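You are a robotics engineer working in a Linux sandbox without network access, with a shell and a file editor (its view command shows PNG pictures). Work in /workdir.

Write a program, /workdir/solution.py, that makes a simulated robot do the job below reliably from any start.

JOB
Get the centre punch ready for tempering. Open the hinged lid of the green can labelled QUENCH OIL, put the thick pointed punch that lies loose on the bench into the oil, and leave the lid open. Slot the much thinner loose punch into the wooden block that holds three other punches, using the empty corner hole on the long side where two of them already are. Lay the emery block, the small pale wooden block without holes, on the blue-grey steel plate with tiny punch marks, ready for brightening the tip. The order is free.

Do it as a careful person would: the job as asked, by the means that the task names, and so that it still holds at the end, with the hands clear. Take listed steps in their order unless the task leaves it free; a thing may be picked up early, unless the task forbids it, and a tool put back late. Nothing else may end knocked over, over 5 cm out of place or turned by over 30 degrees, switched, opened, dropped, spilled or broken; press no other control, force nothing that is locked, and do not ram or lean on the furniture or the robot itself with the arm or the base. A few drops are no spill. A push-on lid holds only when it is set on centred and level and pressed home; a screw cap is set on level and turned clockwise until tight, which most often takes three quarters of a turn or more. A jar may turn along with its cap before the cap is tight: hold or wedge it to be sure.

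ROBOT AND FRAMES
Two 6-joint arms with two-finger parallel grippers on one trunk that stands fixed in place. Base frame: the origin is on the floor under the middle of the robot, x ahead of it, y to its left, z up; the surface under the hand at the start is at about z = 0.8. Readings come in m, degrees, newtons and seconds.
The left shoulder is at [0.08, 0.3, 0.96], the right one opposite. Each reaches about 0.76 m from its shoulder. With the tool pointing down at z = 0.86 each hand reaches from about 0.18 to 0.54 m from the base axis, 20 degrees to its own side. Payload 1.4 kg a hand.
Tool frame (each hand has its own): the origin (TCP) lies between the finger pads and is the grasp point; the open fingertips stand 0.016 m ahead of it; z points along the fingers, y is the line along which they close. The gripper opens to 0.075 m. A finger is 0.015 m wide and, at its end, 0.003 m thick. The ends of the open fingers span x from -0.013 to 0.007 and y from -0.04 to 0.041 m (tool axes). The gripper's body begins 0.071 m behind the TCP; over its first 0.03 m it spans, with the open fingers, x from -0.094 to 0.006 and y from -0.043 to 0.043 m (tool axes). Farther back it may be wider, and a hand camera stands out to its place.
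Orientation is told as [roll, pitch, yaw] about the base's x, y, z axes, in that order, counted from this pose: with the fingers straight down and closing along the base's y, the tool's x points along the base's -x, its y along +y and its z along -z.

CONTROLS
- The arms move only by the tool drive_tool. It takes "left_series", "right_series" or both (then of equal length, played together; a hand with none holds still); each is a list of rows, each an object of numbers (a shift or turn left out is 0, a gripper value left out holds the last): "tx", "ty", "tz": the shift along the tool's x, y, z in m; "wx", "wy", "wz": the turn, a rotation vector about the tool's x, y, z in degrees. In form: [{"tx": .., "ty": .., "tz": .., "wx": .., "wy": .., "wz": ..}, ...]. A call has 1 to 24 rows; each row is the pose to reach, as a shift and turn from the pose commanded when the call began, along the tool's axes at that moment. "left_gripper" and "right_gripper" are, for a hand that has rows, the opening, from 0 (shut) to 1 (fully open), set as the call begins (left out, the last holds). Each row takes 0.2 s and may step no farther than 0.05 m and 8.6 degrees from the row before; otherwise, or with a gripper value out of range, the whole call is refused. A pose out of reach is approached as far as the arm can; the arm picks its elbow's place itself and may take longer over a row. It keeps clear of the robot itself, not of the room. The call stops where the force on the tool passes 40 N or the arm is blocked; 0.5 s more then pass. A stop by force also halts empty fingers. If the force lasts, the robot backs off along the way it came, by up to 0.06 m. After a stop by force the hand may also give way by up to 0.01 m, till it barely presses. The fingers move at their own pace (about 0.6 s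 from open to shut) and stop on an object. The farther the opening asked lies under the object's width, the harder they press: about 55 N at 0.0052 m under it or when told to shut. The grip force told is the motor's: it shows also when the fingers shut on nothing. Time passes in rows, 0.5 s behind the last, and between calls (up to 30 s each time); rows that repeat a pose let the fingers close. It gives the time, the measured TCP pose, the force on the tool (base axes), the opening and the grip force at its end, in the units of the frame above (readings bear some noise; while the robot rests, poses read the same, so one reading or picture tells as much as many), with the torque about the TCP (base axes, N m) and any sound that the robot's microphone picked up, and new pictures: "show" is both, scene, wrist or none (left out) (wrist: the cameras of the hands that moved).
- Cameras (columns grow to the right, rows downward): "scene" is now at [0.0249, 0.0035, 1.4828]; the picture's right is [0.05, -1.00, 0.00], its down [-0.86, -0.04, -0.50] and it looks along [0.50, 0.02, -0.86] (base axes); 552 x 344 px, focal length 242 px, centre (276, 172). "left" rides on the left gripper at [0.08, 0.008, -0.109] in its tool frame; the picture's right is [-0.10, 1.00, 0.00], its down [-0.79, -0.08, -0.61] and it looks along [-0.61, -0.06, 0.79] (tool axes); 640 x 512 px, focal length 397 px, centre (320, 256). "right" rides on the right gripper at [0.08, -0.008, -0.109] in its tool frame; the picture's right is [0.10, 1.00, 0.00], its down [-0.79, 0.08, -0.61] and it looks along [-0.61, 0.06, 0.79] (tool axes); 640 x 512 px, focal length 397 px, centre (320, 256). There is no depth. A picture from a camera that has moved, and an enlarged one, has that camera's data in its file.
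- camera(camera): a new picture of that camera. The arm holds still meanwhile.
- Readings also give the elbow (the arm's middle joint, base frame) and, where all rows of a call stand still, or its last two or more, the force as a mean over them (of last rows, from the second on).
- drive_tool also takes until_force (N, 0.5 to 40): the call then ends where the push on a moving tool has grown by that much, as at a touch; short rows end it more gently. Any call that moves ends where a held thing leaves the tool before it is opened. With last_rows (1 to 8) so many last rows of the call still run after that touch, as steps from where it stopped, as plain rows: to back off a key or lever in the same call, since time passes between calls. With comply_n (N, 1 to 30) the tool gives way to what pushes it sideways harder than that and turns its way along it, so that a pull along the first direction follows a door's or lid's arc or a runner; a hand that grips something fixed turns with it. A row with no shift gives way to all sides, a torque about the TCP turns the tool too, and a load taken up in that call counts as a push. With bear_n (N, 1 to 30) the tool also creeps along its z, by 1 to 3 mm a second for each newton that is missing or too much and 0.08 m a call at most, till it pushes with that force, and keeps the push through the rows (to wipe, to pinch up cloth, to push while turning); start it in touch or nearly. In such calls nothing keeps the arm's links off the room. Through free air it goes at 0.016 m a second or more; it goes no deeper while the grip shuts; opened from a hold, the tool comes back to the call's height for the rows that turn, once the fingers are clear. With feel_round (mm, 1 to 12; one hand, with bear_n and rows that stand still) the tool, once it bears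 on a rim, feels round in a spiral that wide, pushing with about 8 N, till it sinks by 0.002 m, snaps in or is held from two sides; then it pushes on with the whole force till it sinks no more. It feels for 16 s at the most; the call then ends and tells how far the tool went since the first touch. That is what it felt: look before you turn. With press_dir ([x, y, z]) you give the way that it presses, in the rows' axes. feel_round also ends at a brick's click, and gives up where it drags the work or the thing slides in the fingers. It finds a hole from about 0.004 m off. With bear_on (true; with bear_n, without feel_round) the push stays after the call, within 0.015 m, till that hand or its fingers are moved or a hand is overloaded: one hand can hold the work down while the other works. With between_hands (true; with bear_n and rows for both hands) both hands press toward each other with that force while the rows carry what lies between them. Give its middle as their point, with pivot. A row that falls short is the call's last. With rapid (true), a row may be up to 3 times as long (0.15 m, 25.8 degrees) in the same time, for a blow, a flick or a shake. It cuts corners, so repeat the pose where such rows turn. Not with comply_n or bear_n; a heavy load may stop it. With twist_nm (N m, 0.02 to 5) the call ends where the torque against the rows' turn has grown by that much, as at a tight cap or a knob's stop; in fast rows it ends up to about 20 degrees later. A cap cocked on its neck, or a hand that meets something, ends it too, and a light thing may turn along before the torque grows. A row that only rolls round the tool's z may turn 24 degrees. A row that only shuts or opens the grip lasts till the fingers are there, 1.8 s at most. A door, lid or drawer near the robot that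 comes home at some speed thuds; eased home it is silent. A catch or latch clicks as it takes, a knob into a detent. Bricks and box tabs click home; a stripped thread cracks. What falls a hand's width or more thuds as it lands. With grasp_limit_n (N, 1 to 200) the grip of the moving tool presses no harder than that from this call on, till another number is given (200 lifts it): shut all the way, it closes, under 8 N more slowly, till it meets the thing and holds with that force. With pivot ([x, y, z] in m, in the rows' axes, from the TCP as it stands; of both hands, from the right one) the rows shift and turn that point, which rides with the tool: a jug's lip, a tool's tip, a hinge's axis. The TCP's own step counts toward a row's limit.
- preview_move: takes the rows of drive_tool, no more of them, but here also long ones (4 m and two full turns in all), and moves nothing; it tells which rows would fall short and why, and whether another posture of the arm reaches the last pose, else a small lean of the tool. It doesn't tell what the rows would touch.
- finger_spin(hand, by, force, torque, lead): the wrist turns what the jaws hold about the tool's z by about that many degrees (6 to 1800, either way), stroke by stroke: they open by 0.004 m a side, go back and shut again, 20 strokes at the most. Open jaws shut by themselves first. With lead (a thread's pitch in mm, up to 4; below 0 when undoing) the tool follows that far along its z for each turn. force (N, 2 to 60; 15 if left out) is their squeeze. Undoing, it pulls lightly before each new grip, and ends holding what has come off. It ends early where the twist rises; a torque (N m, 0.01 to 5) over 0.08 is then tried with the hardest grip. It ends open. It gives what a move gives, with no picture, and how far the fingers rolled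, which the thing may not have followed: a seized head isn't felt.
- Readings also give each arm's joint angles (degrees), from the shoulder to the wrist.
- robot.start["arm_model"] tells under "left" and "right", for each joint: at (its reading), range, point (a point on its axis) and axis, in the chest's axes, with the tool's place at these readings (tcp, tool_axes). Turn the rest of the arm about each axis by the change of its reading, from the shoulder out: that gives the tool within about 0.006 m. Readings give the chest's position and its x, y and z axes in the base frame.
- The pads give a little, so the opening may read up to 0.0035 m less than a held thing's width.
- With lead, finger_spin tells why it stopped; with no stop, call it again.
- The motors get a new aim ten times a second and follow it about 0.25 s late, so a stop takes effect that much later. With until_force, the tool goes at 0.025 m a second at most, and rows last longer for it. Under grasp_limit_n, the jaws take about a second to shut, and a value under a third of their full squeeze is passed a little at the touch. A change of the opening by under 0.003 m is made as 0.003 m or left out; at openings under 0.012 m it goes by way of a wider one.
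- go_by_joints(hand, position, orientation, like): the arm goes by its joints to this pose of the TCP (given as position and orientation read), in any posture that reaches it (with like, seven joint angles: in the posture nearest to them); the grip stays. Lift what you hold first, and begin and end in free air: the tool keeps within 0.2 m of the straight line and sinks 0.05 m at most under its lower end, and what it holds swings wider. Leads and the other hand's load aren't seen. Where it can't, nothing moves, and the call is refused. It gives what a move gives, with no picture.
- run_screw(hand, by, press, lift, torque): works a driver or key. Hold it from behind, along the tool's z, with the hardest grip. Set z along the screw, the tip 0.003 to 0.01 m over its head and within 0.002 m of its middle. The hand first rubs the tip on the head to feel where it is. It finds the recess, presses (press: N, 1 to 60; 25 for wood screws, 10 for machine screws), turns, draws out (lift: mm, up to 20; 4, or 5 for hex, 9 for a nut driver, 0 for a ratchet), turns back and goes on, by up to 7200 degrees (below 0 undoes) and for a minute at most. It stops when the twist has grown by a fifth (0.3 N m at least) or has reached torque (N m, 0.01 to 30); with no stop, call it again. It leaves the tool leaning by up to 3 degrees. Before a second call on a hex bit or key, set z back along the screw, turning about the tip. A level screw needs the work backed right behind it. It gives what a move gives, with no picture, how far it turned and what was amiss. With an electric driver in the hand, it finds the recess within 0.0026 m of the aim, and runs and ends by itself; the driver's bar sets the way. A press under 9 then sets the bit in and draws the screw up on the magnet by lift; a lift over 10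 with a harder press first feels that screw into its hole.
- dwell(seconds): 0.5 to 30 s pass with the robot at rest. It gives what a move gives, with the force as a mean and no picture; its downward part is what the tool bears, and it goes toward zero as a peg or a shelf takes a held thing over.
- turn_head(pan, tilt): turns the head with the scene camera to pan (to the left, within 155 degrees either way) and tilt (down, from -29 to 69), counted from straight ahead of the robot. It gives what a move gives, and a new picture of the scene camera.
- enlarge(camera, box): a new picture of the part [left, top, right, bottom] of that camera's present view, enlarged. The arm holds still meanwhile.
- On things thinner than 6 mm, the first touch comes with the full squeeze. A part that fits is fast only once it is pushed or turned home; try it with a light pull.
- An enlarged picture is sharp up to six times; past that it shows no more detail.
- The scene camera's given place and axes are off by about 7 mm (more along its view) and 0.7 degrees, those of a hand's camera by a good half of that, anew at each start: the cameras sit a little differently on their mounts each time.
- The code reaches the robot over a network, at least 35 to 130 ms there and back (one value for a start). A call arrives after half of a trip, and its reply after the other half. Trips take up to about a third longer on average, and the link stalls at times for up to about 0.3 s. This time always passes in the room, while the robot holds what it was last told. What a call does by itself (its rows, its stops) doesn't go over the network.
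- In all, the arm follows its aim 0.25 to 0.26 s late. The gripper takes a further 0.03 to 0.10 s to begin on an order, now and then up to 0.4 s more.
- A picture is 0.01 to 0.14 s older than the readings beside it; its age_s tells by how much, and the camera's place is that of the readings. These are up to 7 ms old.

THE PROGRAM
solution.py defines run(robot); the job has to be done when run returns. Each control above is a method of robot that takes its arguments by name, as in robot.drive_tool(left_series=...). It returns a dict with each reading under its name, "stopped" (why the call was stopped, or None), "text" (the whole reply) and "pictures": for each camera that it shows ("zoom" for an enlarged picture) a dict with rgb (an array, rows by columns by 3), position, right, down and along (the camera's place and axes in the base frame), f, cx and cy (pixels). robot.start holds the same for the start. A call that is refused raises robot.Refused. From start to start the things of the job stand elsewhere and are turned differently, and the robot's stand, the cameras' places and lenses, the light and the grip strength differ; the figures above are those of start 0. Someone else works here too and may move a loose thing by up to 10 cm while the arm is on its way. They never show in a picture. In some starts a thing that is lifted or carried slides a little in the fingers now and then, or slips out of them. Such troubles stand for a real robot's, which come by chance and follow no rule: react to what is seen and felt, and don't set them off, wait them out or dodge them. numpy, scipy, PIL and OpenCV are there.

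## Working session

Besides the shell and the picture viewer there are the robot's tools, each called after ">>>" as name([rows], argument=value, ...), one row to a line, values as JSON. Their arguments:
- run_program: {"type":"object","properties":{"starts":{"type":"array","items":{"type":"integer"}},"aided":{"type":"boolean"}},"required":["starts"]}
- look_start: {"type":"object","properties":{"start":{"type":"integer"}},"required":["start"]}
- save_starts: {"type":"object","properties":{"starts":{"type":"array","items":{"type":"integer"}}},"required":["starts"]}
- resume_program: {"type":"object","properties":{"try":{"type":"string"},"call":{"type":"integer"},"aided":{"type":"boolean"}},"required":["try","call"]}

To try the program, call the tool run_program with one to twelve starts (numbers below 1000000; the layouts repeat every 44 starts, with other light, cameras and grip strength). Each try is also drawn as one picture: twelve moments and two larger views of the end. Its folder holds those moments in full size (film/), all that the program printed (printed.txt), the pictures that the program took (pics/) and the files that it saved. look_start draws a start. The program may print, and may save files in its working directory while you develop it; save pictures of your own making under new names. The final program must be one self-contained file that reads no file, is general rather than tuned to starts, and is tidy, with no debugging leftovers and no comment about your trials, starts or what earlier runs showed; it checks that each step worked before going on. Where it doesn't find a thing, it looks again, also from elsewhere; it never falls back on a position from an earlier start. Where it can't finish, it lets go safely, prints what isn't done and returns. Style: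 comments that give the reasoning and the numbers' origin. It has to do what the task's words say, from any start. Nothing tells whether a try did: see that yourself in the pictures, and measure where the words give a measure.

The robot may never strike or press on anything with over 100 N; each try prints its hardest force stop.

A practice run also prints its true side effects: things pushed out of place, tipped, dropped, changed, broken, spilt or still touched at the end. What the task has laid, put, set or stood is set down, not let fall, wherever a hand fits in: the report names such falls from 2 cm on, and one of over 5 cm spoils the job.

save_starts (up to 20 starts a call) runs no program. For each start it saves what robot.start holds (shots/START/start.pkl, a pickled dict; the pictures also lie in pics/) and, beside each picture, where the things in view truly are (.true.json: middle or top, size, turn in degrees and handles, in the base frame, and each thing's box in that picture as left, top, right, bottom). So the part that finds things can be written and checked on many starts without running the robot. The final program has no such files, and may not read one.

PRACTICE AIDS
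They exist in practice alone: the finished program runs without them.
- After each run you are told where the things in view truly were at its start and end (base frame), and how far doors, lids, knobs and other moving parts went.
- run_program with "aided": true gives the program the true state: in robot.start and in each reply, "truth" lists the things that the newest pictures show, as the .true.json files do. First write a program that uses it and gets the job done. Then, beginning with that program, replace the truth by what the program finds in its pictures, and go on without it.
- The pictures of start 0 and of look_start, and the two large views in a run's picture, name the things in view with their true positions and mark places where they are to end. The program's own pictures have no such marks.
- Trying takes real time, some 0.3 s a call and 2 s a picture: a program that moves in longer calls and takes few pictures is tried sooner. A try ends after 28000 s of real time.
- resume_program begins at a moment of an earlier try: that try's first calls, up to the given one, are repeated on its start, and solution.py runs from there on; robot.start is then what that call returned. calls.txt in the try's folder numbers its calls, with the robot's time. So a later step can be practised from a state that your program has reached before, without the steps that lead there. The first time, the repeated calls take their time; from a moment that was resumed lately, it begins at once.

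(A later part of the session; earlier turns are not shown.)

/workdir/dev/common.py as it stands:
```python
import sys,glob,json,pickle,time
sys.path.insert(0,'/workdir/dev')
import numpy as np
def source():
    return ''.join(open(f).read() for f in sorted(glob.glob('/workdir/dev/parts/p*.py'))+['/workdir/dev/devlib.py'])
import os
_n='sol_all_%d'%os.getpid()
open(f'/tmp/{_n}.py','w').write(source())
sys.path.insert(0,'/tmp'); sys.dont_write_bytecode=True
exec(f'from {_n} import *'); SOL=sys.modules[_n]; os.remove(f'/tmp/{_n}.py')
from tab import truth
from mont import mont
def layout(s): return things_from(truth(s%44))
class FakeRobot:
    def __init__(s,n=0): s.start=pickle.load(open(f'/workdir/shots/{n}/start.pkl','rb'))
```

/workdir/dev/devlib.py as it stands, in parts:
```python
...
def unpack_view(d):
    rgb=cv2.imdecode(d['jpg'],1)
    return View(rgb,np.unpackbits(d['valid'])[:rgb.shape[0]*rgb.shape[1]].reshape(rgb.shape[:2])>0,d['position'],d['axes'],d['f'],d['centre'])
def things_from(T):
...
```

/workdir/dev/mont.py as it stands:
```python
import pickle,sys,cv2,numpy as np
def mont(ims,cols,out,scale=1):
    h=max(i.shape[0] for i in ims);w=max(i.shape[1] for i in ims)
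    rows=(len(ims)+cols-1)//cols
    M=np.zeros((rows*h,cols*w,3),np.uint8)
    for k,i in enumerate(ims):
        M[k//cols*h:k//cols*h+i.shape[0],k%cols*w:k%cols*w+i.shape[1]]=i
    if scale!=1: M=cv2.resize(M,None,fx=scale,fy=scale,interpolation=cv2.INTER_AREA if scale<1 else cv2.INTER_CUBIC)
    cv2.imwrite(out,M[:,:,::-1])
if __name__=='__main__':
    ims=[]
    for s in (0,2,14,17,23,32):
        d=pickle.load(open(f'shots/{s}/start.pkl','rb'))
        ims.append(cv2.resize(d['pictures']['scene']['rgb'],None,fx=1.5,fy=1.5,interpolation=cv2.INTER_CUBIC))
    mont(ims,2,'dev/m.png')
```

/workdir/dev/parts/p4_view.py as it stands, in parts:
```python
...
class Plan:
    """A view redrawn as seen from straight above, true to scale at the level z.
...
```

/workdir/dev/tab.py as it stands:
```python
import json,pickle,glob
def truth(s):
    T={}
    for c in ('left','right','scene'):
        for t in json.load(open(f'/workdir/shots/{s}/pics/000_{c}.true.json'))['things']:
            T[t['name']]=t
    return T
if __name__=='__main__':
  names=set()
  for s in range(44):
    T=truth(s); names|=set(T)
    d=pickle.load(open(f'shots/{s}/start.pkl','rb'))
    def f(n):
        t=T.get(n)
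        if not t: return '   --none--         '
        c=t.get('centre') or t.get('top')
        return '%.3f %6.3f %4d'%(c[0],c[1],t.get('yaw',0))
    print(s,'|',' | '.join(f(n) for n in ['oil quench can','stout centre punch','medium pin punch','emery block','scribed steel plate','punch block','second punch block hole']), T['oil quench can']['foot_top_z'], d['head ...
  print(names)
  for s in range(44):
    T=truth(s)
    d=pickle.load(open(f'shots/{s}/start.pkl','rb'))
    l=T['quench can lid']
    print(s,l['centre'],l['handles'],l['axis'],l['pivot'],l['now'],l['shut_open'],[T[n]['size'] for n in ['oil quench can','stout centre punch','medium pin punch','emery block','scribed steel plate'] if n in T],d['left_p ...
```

>>> run_program(starts=[17,32,39,10,2,31,14,26], aided=true)

```text
start 17: the program ran to its end; ended at 179 s after 80 calls; force stops 0; side effects: none; picture: runs/015_start17/film.png
truly, at the start (base frame, m): quench can lid middle [0.45, 0.208, 0.986], turned to -0.0 degrees (shut 0.0, open 105.0); stout centre punch middle [0.316, 0.065, 0.811], turned 46.0 degrees; oil quench can middle [0.448, 0.209, 0.89], turned 74.0 degrees; medium pin punch middle [0.324, 0.416, 0.807], turned -144.0 degrees; emery block middle [0.424, -0.117, 0.811], turned 30.0 degrees; scribed steel plate middle [0.653, 0.128, 0.806], turned 42.0 degrees; punch block middle [0.48, 0.41, 0.83], turned -90.0 degrees; rusty steel plate middle [0.71, -0.435, 0.805], turned -2.0 degrees; forge gas knob middle [0.737, -0.188, 0.835], turned to 0.0 degrees (shut 0.0, open 160.0); abrasives drawer middle [0.47, 0.02, 0.692], slid to 0.0 (shut 0.0, open 0.33); punch drawer middle [0.47, 0.589, 0.692], slid to 0.0 (shut 0.0, open 0.33); forge door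 middle [0.808, -0.245, 0.982], turned to 0.0 degrees (shut 0.0, open 110.0)
truly, at the end (base frame, m): quench can lid middle [0.45, 0.208, 0.986], turned to -0.0 degrees (shut 0.0, open 105.0); stout centre punch middle [0.316, 0.065, 0.811], turned 46.0 degrees; oil quench can middle [0.448, 0.209, 0.89], turned 74.0 degrees; medium pin punch middle [0.324, 0.416, 0.807], turned -144.0 degrees; second punch block hole top [0.438, 0.389, 0.812], turned -90.0 degrees; emery block middle [0.424, -0.117, 0.811], turned 30.0 degrees; scribed steel plate middle [0.653, 0.128, 0.806], turned 42.0 degrees; medium flat-nosed punch middle [0.48, 0.389, 0.877], turned -7.0 degrees; long flat-nosed punch middle [0.522, 0.431, 0.887], turned -17.0 degrees; punch block middle [0.48, 0.41, 0.83], turned -90.0 degrees; vice jaw middle [0.29, 0.975, 0.87], slid to 0.0 (shut 0.0, open 0.08); short flat-nosed punch middle [0.522, 0.389, 0.872], turned -18.0 degrees
truly, parts that move: quench can lid turns from 0 (shut) to 105 (open) degrees: -0 at the start, -0 to -0 on the way, -0 at the end; forge gas knob turns from 0 (shut) to 160 (open) degrees: 0 at the start, 0 to 0 on the way, 0 at the end; abrasives drawer slides from 0 (shut) to 330 (open) mm: 0 at the start, 0 to 0 on the way, 0 at the end; punch drawer slides from 0 (shut) to 330 (open) mm: 0 at the start, 0 to 0 on the way, 0 at the end; forge door turns from 0 (shut) to 110 (open) degrees: 0 at the start, 0 to 0 on the way, 0 at the end; vice jaw slides from 0 (shut) to 80 (open) mm: 0 at the start, 0 to 0 on the way, 0 at the end; vice screw bar turns from 0 (shut) to 200 (open) degrees: 0 at the start, 0 to 0 on the way, 0 at the end; bench grinder switch turns from -7 (shut) to 7 (open) degrees: -7 at the start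, -7 to -7 on the way, -7 at the end
calls 69 20 [ 2.6 -0.6  7.3 -0.4  0.4  0.7]
solution.py:772: RuntimeWarning: divide by zero encountered in divide
  + 1.5 * np.maximum((ample_room - room) / (ample_room - least_room), 0)**2)

start 32: the program ran to its end; ended at 202 s after 88 calls; force stops 0; side effects: none; picture: runs/015_start32/film.png
truly, at the start (base frame, m): quench can lid middle [0.422, 0.265, 0.986], turned to -0.0 degrees (shut 0.0, open 105.0); stout centre punch middle [0.379, 0.127, 0.811], turned 17.0 degrees; oil quench can middle [0.424, 0.264, 0.89], turned -112.0 degrees; medium pin punch middle [0.389, 0.433, 0.807], turned -78.0 degrees; second punch block hole top [0.488, 0.439, 0.812], turned -90.0 degrees; emery block middle [0.459, -0.063, 0.811], turned 16.0 degrees; scribed steel plate middle [0.691, 0.215, 0.806], turned -63.0 degrees; medium flat-nosed punch middle [0.53, 0.439, 0.877], turned -7.0 degrees; short flat-nosed punch middle [0.572, 0.439, 0.872], turned -18.0 degrees; punch block middle [0.53, 0.46, 0.83], turned -90.0 degrees; abrasives drawer middle [0.52, 0.07, 0.692], slid to 0.0 (shut 0.0, open 0.33); wire brush middle [0.767, 0.559, 0.814], turned -86.0 degrees; rusty steel plate middle [0.76, -0.385, 0.805], turned -2.0 degrees; punch drawer middle [0.52, 0.639, 0.692], slid to 0.0 (shut 0.0, open 0.33); rubbing stone middle [0.88, 0.357, 0.805], turned -87.0 degrees; forge gas knob middle [0.787, -0.138, 0.835], turned to 0.0 degrees (shut 0.0, open 160.0)
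truly, at the end (base frame, m): quench can lid middle [0.422, 0.265, 0.986], turned to -0.0 degrees (shut 0.0, open 105.0); stout centre punch middle [0.379, 0.127, 0.811], turned 17.0 degrees; oil quench can middle [0.424, 0.264, 0.89], turned -112.0 degrees; medium pin punch middle [0.389, 0.433, 0.807], turned -78.0 degrees; second punch block hole top [0.488, 0.439, 0.812], turned -90.0 degrees; emery block middle [0.459, -0.063, 0.811], turned 16.0 degrees; scribed steel plate middle [0.691, 0.215, 0.806], turned -63.0 degrees; medium flat-nosed punch middle [0.53, 0.439, 0.877], turned -7.0 degrees; punch block middle [0.53, 0.46, 0.83], turned -90.0 degrees; long flat-nosed punch middle [0.572, 0.481, 0.887], turned -17.0 degrees
truly, parts that move: quench can lid turns from 0 (shut) to 105 (open) degrees: -0 at the start, -0 to -0 on the way, -0 at the end; abrasives drawer slides from 0 (shut) to 330 (open) mm: 0 at the start, 0 to 0 on the way, 0 at the end; punch drawer slides from 0 (shut) to 330 (open) mm: 0 at the start, 0 to 0 on the way, 0 at the end; forge gas knob turns from 0 (shut) to 160 (open) degrees: 0 at the start, 0 to 0 on the way, 0 at the end; forge door turns from 0 (shut) to 110 (open) degrees: 0 at the start, 0 to 0 on the way, 0 at the end; spark button slides from 0 (shut) to 6 (open) mm: -0 at the start, -0 to -0 on the way, -0 at the end
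calls 75 20 [-3.2 -2.2  6.1  0.1  0.4  0.7]
solution.py:772: RuntimeWarning: divide by zero encountered in divide
  + 1.5 * np.maximum((ample_room - room) / (ample_room - least_room), 0)**2)

start 39: the program ran to its end; ended at 194 s after 83 calls; force stops 0; side effects: none; picture: runs/015_start39/film.png
truly, at the start (base frame, m): quench can lid middle [0.462, 0.029, 0.986], turned to -0.0 degrees (shut 0.0, open 105.0); stout centre punch middle [0.343, -0.076, 0.811], turned -178.0 degrees; oil quench can middle [0.464, 0.029, 0.89], turned -95.0 degrees; medium pin punch middle [0.348, 0.048, 0.807], turned -68.0 degrees; second punch block hole top [0.388, 0.239, 0.812], turned -90.0 degrees; emery block middle [0.497, -0.242, 0.811], turned 150.0 degrees; scribed steel plate middle [0.608, -0.004, 0.806], turned 48.0 degrees; medium flat-nosed punch middle [0.43, 0.239, 0.877], turned -7.0 degrees; punch block middle [0.43, 0.26, 0.83], turned -90.0 degrees; long flat-nosed punch middle [0.472, 0.281, 0.887], turned -17.0 degrees; short flat-nosed punch middle [0.472, 0.239, 0.872], turned -18.0 degrees; abrasives drawer middle [0.42, -0.13, 0.692], slid to 0.0 (shut 0.0, open 0.33); punch drawer middle [0.42, 0.439, 0.692], slid to 0.0 (shut 0.0, open 0.33); forge gas knob middle [0.687, -0.338, 0.835], turned to 0.0 degrees (shut 0.0, open 160.0); spark button middle [0.685, -0.4, 0.833], slid to -0.0 (shut 0.0, open 0.006); wire brush middle [0.667, 0.359, 0.814], turned -86.0 degrees
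truly, at the end (base frame, m): quench can lid middle [0.462, 0.029, 0.986], turned to -0.0 degrees (shut 0.0, open 105.0); stout centre punch middle [0.343, -0.076, 0.811], turned -178.0 degrees; oil quench can middle [0.464, 0.029, 0.89], turned -95.0 degrees; medium pin punch middle [0.348, 0.048, 0.807], turned -68.0 degrees; emery block middle [0.497, -0.242, 0.811], turned 150.0 degrees; scribed steel plate middle [0.608, -0.004, 0.806], turned 48.0 degrees; felt wax pad middle [0.53, 0.69, 0.813]
truly, parts that move: quench can lid turns from 0 (shut) to 105 (open) degrees: -0 at the start, -0 to -0 on the way, -0 at the end; abrasives drawer slides from 0 (shut) to 330 (open) mm: 0 at the start, 0 to 0 on the way, 0 at the end; punch drawer slides from 0 (shut) to 330 (open) mm: 0 at the start, 0 to 0 on the way, 0 at the end; forge gas knob turns from 0 (shut) to 160 (open) degrees: 0 at the start, 0 to 0 on the way, 0 at the end; spark button slides from 0 (shut) to 6 (open) mm: -0 at the start, -0 to -0 on the way, -0 at the end; forge door turns from 0 (shut) to 110 (open) degrees: 0 at the start, 0 to 0 on the way, 0 at the end; bench grinder switch turns from -7 (shut) to 7 (open) degrees: -7 at the start, -7 to -7 on the way, -7 at the end; vice jaw slides from 0 (shut) to 80 (open) mm: 0 at the start, 0 to 0 on the way, 0 at the end
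calls 75 20 [-0.5 -4.1 -7.3 -0.1  0.1  0.1]
solution.py:772: RuntimeWarning: divide by zero encountered in divide
  + 1.5 * np.maximum((ample_room - room) / (ample_room - least_room), 0)**2)

start 10: the program ran to its end; ended at 175 s after 75 calls; force stops 0; side effects: none; picture: runs/015_start10/film.png
truly, at the start (base frame, m): quench can lid middle [0.6, 0.02, 0.986], turned to -0.0 degrees (shut 0.0, open 105.0); stout centre punch middle [0.552, -0.12, 0.811], turned -142.0 degrees; oil quench can middle [0.6, 0.018, 0.89], turned 171.0 degrees; medium pin punch middle [0.443, 0.076, 0.807], turned 161.0 degrees; second punch block hole top [0.538, 0.189, 0.812], turned -90.0 degrees; emery block middle [0.569, -0.334, 0.811], turned 49.0 degrees; scribed steel plate middle [0.759, -0.092, 0.806], turned 7.0 degrees; punch block middle [0.58, 0.21, 0.83], turned -90.0 degrees; medium flat-nosed punch middle [0.58, 0.189, 0.877], turned -7.0 degrees; long flat-nosed punch middle [0.622, 0.231, 0.887], turned -17.0 degrees; short flat-nosed punch middle [0.622, 0.189, 0.872], turned -18.0 degrees; punch drawer middle [0.57, 0.389, 0.692], slid to 0.0 (shut 0.0, open 0.33); abrasives drawer middle [0.57, -0.18, 0.692], slid to 0.0 (shut 0.0, open 0.33); wire brush middle [0.817, 0.309, 0.814], turned -86.0 degrees; beeswax tin middle [0.75, 0.55, 0.811], turned -90.0 degrees
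truly, at the end (base frame, m): quench can lid middle [0.6, 0.02, 0.986], turned to -0.0 degrees (shut 0.0, open 105.0); stout centre punch middle [0.552, -0.12, 0.811], turned -142.0 degrees; oil quench can middle [0.6, 0.018, 0.89], turned 171.0 degrees; medium pin punch middle [0.443, 0.076, 0.807], turned 161.0 degrees; second punch block hole top [0.538, 0.189, 0.812], turned -90.0 degrees; emery block middle [0.569, -0.334, 0.811], turned 49.0 degrees; scribed steel plate middle [0.759, -0.092, 0.806], turned 7.0 degrees; vice screw bar middle [0.315, 0.775, 0.846], turned to 0.0 degrees (shut 0.0, open 200.0); vice jaw middle [0.39, 0.775, 0.87], slid to 0.0 (shut 0.0, open 0.08)
truly, parts that move: quench can lid turns from 0 (shut) to 105 (open) degrees: -0 at the start, -0 to -0 on the way, -0 at the end; punch drawer slides from 0 (shut) to 330 (open) mm: 0 at the start, 0 to 0 on the way, 0 at the end; abrasives drawer slides from 0 (shut) to 330 (open) mm: 0 at the start, 0 to 0 on the way, 0 at the end; vice screw bar turns from 0 (shut) to 200 (open) degrees: 0 at the start, 0 to 0 on the way, 0 at the end; vice jaw slides from 0 (shut) to 80 (open) mm: 0 at the start, 0 to 0 on the way, 0 at the end; forge gas knob turns from 0 (shut) to 160 (open) degrees: 0 at the start, 0 to 0 on the way, 0 at the end; spark button slides from 0 (shut) to 6 (open) mm: -0 at the start, -0 to -0 on the way, -0 at the end; forge door turns from 0 (shut) to 110 (open) degrees: 0 at the start, 0 to 0 on the way, 0 at the end
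calls 66 13 [-6.8  2.3  9.8  0.3  0.4  1.4]
solution.py:772: RuntimeWarning: divide by zero encountered in divide
  + 1.5 * np.maximum((ample_room - room) / (ample_room - least_room), 0)**2)

start 2: the program ran to its end; ended at 191 s after 82 calls; force stops 0; side effects: none; picture: runs/015_start2/film.png
truly, at the start (base frame, m): quench can lid middle [0.744, 0.078, 0.986], turned to -0.0 degrees (shut 0.0, open 105.0); stout centre punch middle [0.432, -0.076, 0.811], turned 56.0 degrees; oil quench can middle [0.745, 0.08, 0.89], turned -41.0 degrees; medium pin punch middle [0.511, 0.076, 0.807], turned -73.0 degrees; second punch block hole top [0.538, 0.239, 0.812], turned -90.0 degrees; emery block middle [0.45, -0.209, 0.811], turned -158.0 degrees; scribed steel plate middle [0.666, -0.15, 0.806], turned 10.0 degrees; medium flat-nosed punch middle [0.58, 0.239, 0.877], turned -7.0 degrees; punch block middle [0.58, 0.26, 0.83], turned -90.0 degrees; long flat-nosed punch middle [0.622, 0.281, 0.887], turned -17.0 degrees; short flat-nosed punch middle [0.622, 0.239, 0.872], turned -18.0 degrees; punch drawer middle [0.57, 0.439, 0.692], slid to 0.0 (shut 0.0, open 0.33); abrasives drawer middle [0.57, -0.13, 0.692], slid to 0.0 (shut 0.0, open 0.33); wire brush middle [0.817, 0.359, 0.814], turned -86.0 degrees; forge gas knob middle [0.837, -0.338, 0.835], turned to 0.0 degrees (shut 0.0, open 160.0)
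truly, at the end (base frame, m): quench can lid middle [0.744, 0.078, 0.986], turned to -0.0 degrees (shut 0.0, open 105.0); stout centre punch middle [0.432, -0.076, 0.811], turned 56.0 degrees; oil quench can middle [0.745, 0.08, 0.89], turned -41.0 degrees; medium pin punch middle [0.511, 0.076, 0.807], turned -73.0 degrees; second punch block hole top [0.538, 0.239, 0.812], turned -90.0 degrees; emery block middle [0.45, -0.209, 0.811], turned -158.0 degrees; scribed steel plate middle [0.666, -0.15, 0.806], turned 10.0 degrees; vice screw bar middle [0.315, 0.825, 0.846], turned to 0.0 degrees (shut 0.0, open 200.0); vice jaw middle [0.39, 0.825, 0.87], slid to 0.0 (shut 0.0, open 0.08)
truly, parts that move: quench can lid turns from 0 (shut) to 105 (open) degrees: -0 at the start, -0 to -0 on the way, -0 at the end; punch drawer slides from 0 (shut) to 330 (open) mm: 0 at the start, 0 to 0 on the way, 0 at the end; abrasives drawer slides from 0 (shut) to 330 (open) mm: 0 at the start, 0 to 0 on the way, 0 at the end; forge gas knob turns from 0 (shut) to 160 (open) degrees: 0 at the start, 0 to 0 on the way, 0 at the end; vice screw bar turns from 0 (shut) to 200 (open) degrees: 0 at the start, 0 to 0 on the way, 0 at the end; vice jaw slides from 0 (shut) to 80 (open) mm: 0 at the start, 0 to 0 on the way, 0 at the end; spark button slides from 0 (shut) to 6 (open) mm: -0 at the start, -0 to -0 on the way, -0 at the end; forge door turns from 0 (shut) to 110 (open) degrees: 0 at the start, 0 to 0 on the way, 0 at the end
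calls 69 20 [-1.5  2.   8.8 -0.2  0.5  0.7]
solution.py:772: RuntimeWarning: divide by zero encountered in divide
  + 1.5 * np.maximum((ample_room - room) / (ample_room - least_room), 0)**2)

start 31: the program ran to its end; ended at 183 s after 83 calls; force stops 0; side effects: none; picture: runs/015_start31/film.png
truly, at the start (base frame, m): quench can lid middle [0.709, 0.102, 0.986], turned to -0.0 degrees (shut 0.0, open 105.0); stout centre punch middle [0.54, -0.034, 0.811], turned 9.0 degrees; oil quench can middle [0.709, 0.1, 0.89], turned -170.0 degrees; medium pin punch middle [0.483, 0.291, 0.807], turned 81.0 degrees; second punch block hole top [0.538, 0.239, 0.812], turned -90.0 degrees; emery block middle [0.612, -0.285, 0.811], turned 50.0 degrees; scribed steel plate middle [0.745, -0.186, 0.806], turned 98.0 degrees; medium flat-nosed punch middle [0.58, 0.239, 0.877], turned -7.0 degrees; punch block middle [0.58, 0.26, 0.83], turned -90.0 degrees; long flat-nosed punch middle [0.622, 0.281, 0.887], turned -17.0 degrees; short flat-nosed punch middle [0.622, 0.239, 0.872], turned -18.0 degrees; punch drawer middle [0.57, 0.439, 0.692], slid to 0.0 (shut 0.0, open 0.33); abrasives drawer middle [0.57, -0.13, 0.692], slid to 0.0 (shut 0.0, open 0.33); wire brush middle [0.817, 0.359, 0.814], turned -86.0 degrees; forge gas knob middle [0.837, -0.338, 0.835], turned to 0.0 degrees (shut 0.0, open 160.0)
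truly, at the end (base frame, m): quench can lid middle [0.709, 0.102, 0.986], turned to -0.0 degrees (shut 0.0, open 105.0); stout centre punch middle [0.54, -0.034, 0.811], turned 9.0 degrees; oil quench can middle [0.709, 0.1, 0.89], turned -170.0 degrees; medium pin punch middle [0.483, 0.291, 0.807], turned 81.0 degrees; second punch block hole top [0.538, 0.239, 0.812], turned -90.0 degrees; emery block middle [0.612, -0.285, 0.811], turned 50.0 degrees; scribed steel plate middle [0.745, -0.186, 0.806], turned 98.0 degrees; vice screw bar middle [0.315, 0.825, 0.846], turned to 0.0 degrees (shut 0.0, open 200.0); vice jaw middle [0.39, 0.825, 0.87], slid to 0.0 (shut 0.0, open 0.08)
truly, parts that move: quench can lid turns from 0 (shut) to 105 (open) degrees: -0 at the start, -0 to -0 on the way, -0 at the end; punch drawer slides from 0 (shut) to 330 (open) mm: 0 at the start, 0 to 0 on the way, 0 at the end; abrasives drawer slides from 0 (shut) to 330 (open) mm: 0 at the start, 0 to 0 on the way, 0 at the end; forge gas knob turns from 0 (shut) to 160 (open) degrees: 0 at the start, 0 to 0 on the way, 0 at the end; vice screw bar turns from 0 (shut) to 200 (open) degrees: 0 at the start, 0 to 0 on the way, 0 at the end; vice jaw slides from 0 (shut) to 80 (open) mm: 0 at the start, 0 to 0 on the way, 0 at the end; forge door turns from 0 (shut) to 110 (open) degrees: 0 at the start, 0 to 0 on the way, 0 at the end; spark button slides from 0 (shut) to 6 (open) mm: -0 at the start, -0 to -0 on the way, -0 at the end
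calls 75 20 [-11.3   4.3  -6.9   0.1  -0.2   0.2]
solution.py:772: RuntimeWarning: divide by zero encountered in divide
  + 1.5 * np.maximum((ample_room - room) / (ample_room - least_room), 0)**2)

start 14: the program ran to its end; ended at 170 s after 80 calls; force stops 0; side effects: none; picture: runs/015_start14/film.png
truly, at the start (base frame, m): quench can lid middle [0.57, 0.273, 0.986], turned to -0.0 degrees (shut 0.0, open 105.0); stout centre punch middle [0.417, 0.25, 0.811], turned -79.0 degrees; oil quench can middle [0.568, 0.272, 0.89], turned 111.0 degrees; medium pin punch middle [0.347, 0.488, 0.807], turned -89.0 degrees; second punch block hole top [0.488, 0.539, 0.812], turned -90.0 degrees; emery block middle [0.611, 0.072, 0.811], turned 88.0 degrees; scribed steel plate middle [0.73, 0.179, 0.806], turned 116.0 degrees; abrasives drawer middle [0.52, 0.17, 0.692], slid to 0.0 (shut 0.0, open 0.33); medium flat-nosed punch middle [0.53, 0.539, 0.877], turned -7.0 degrees; punch block middle [0.53, 0.56, 0.83], turned -90.0 degrees; rusty steel plate middle [0.76, -0.285, 0.805], turned -2.0 degrees; spark button middle [0.785, -0.1, 0.833], slid to -0.0 (shut 0.0, open 0.006)
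truly, at the end (base frame, m): quench can lid middle [0.57, 0.273, 0.986], turned to -0.0 degrees (shut 0.0, open 105.0); stout centre punch middle [0.417, 0.25, 0.811], turned -79.0 degrees; oil quench can middle [0.568, 0.272, 0.89], turned 111.0 degrees; medium pin punch middle [0.347, 0.488, 0.807], turned -89.0 degrees; second punch block hole top [0.488, 0.539, 0.812], turned -90.0 degrees; emery block middle [0.611, 0.072, 0.811], turned 88.0 degrees; scribed steel plate middle [0.73, 0.179, 0.806], turned 116.0 degrees; medium flat-nosed punch middle [0.53, 0.539, 0.877], turned -7.0 degrees; punch block middle [0.53, 0.56, 0.83], turned -90.0 degrees; long flat-nosed punch middle [0.572, 0.581, 0.887], turned -17.0 degrees; short flat-nosed punch middle [0.572, 0.539, 0.872], turned -18.0 degrees
truly, parts that move: quench can lid turns from 0 (shut) to 105 (open) degrees: -0 at the start, -0 to -0 on the way, -0 at the end; abrasives drawer slides from 0 (shut) to 330 (open) mm: 0 at the start, 0 to 0 on the way, 0 at the end; spark button slides from 0 (shut) to 6 (open) mm: -0 at the start, -0 to -0 on the way, -0 at the end; punch drawer slides from 0 (shut) to 330 (open) mm: 0 at the start, 0 to 0 on the way, 0 at the end; forge gas knob turns from 0 (shut) to 160 (open) degrees: 0 at the start, 0 to 0 on the way, 0 at the end; forge door turns from 0 (shut) to 110 (open) degrees: 0 at the start, 0 to 0 on the way, 0 at the end
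calls 72 20 [ -0.8 -11.3   9.8   0.1  -0.    0.4]
solution.py:772: RuntimeWarning: divide by zero encountered in divide
  + 1.5 * np.maximum((ample_room - room) / (ample_room - least_room), 0)**2)

start 26: the program ran to its end; ended at 177 s after 80 calls; force stops 0; side effects: none; picture: runs/015_start26/film.png
truly, at the start (base frame, m): quench can lid middle [0.58, 0.121, 0.986], turned to -0.0 degrees (shut 0.0, open 105.0); stout centre punch middle [0.541, -0.017, 0.811], turned 4.0 degrees; oil quench can middle [0.582, 0.121, 0.89], turned -88.0 degrees; medium pin punch middle [0.438, 0.296, 0.807], turned -158.0 degrees; second punch block hole top [0.538, 0.289, 0.812], turned -90.0 degrees; emery block middle [0.587, -0.193, 0.811], turned -66.0 degrees; scribed steel plate middle [0.701, -0.124, 0.806], turned 66.0 degrees; medium flat-nosed punch middle [0.58, 0.289, 0.877], turned -7.0 degrees; punch block middle [0.58, 0.31, 0.83], turned -90.0 degrees; short flat-nosed punch middle [0.622, 0.289, 0.872], turned -18.0 degrees; long flat-nosed punch middle [0.622, 0.331, 0.887], turned -17.0 degrees; punch drawer middle [0.57, 0.489, 0.692], slid to 0.0 (shut 0.0, open 0.33); abrasives drawer middle [0.57, -0.08, 0.692], slid to 0.0 (shut 0.0, open 0.33); wire brush middle [0.817, 0.409, 0.814], turned -86.0 degrees; forge gas knob middle [0.837, -0.288, 0.835], turned to 0.0 degrees (shut 0.0, open 160.0)
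truly, at the end (base frame, m): quench can lid middle [0.58, 0.121, 0.986], turned to -0.0 degrees (shut 0.0, open 105.0); stout centre punch middle [0.541, -0.017, 0.811], turned 4.0 degrees; oil quench can middle [0.582, 0.121, 0.89], turned -88.0 degrees; medium pin punch middle [0.438, 0.296, 0.807], turned -158.0 degrees; second punch block hole top [0.538, 0.289, 0.812], turned -90.0 degrees; emery block middle [0.587, -0.193, 0.811], turned -66.0 degrees; scribed steel plate middle [0.701, -0.124, 0.806], turned 66.0 degrees
truly, parts that move: quench can lid turns from 0 (shut) to 105 (open) degrees: -0 at the start, -0 to -0 on the way, -0 at the end; punch drawer slides from 0 (shut) to 330 (open) mm: 0 at the start, 0 to 0 on the way, 0 at the end; abrasives drawer slides from 0 (shut) to 330 (open) mm: 0 at the start, 0 to 0 on the way, 0 at the end; forge gas knob turns from 0 (shut) to 160 (open) degrees: 0 at the start, 0 to 0 on the way, 0 at the end; bench grinder switch turns from -7 (shut) to 7 (open) degrees: -7 at the start, -7 to -7 on the way, -7 at the end; spark button slides from 0 (shut) to 6 (open) mm: -0 at the start, -0 to -0 on the way, -0 at the end; forge door turns from 0 (shut) to 110 (open) degrees: 0 at the start, 0 to 0 on the way, 0 at the end
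calls 72 20 [ 2.7 -0.4  3.2 -0.7  0.4 -0.6]
solution.py:772: RuntimeWarning: divide by zero encountered in divide
  + 1.5 * np.maximum((ample_room - room) / (ample_room - least_room), 0)**2)
```

```bash
cd /workdir/dev; cat >> common.py <<'E'
def runlog(run): return pickle.load(open(f'/workdir/runs/{run}/log.pkl','rb'))
def chart_of(run):
    e=[e for e in runlog(run) if e[0]=='chart'][0]; return unpack_view(e[1]),things_from(e[2])
E
cat > t19.py <<'E'
from common import *
ims=[]
for s in (17,32,39,10,2,31,14,26):
    C,W=chart_of(f'015_start{s}')
    P=Plan(C,0.81,0.0017); ims.append(P.rgb[::-1,::-1].astype(np.uint8))
    if s==10: print([(e[1][0],e[5] and e[5][0]) for e in runlog('015_start10') if e[0]=='sight'])
mont(ims,2,'m.png',1.0)
E
python3 t19.py
```

```text
[('l', 103), ('l', 137), ('l', 128), ('l', 197), ('l', 132), ('l', 56), ('l', 92), ('l', 144), ('l', 156), ('l', 150), ('r', None), ('r', 103), ('r', None), ('r', 142), ('r', 98), ('r', None), ('r', None), ('r', None), ('r', None), ('r', None), ('r', 149), ('l', 95), ('r', 109)]
```

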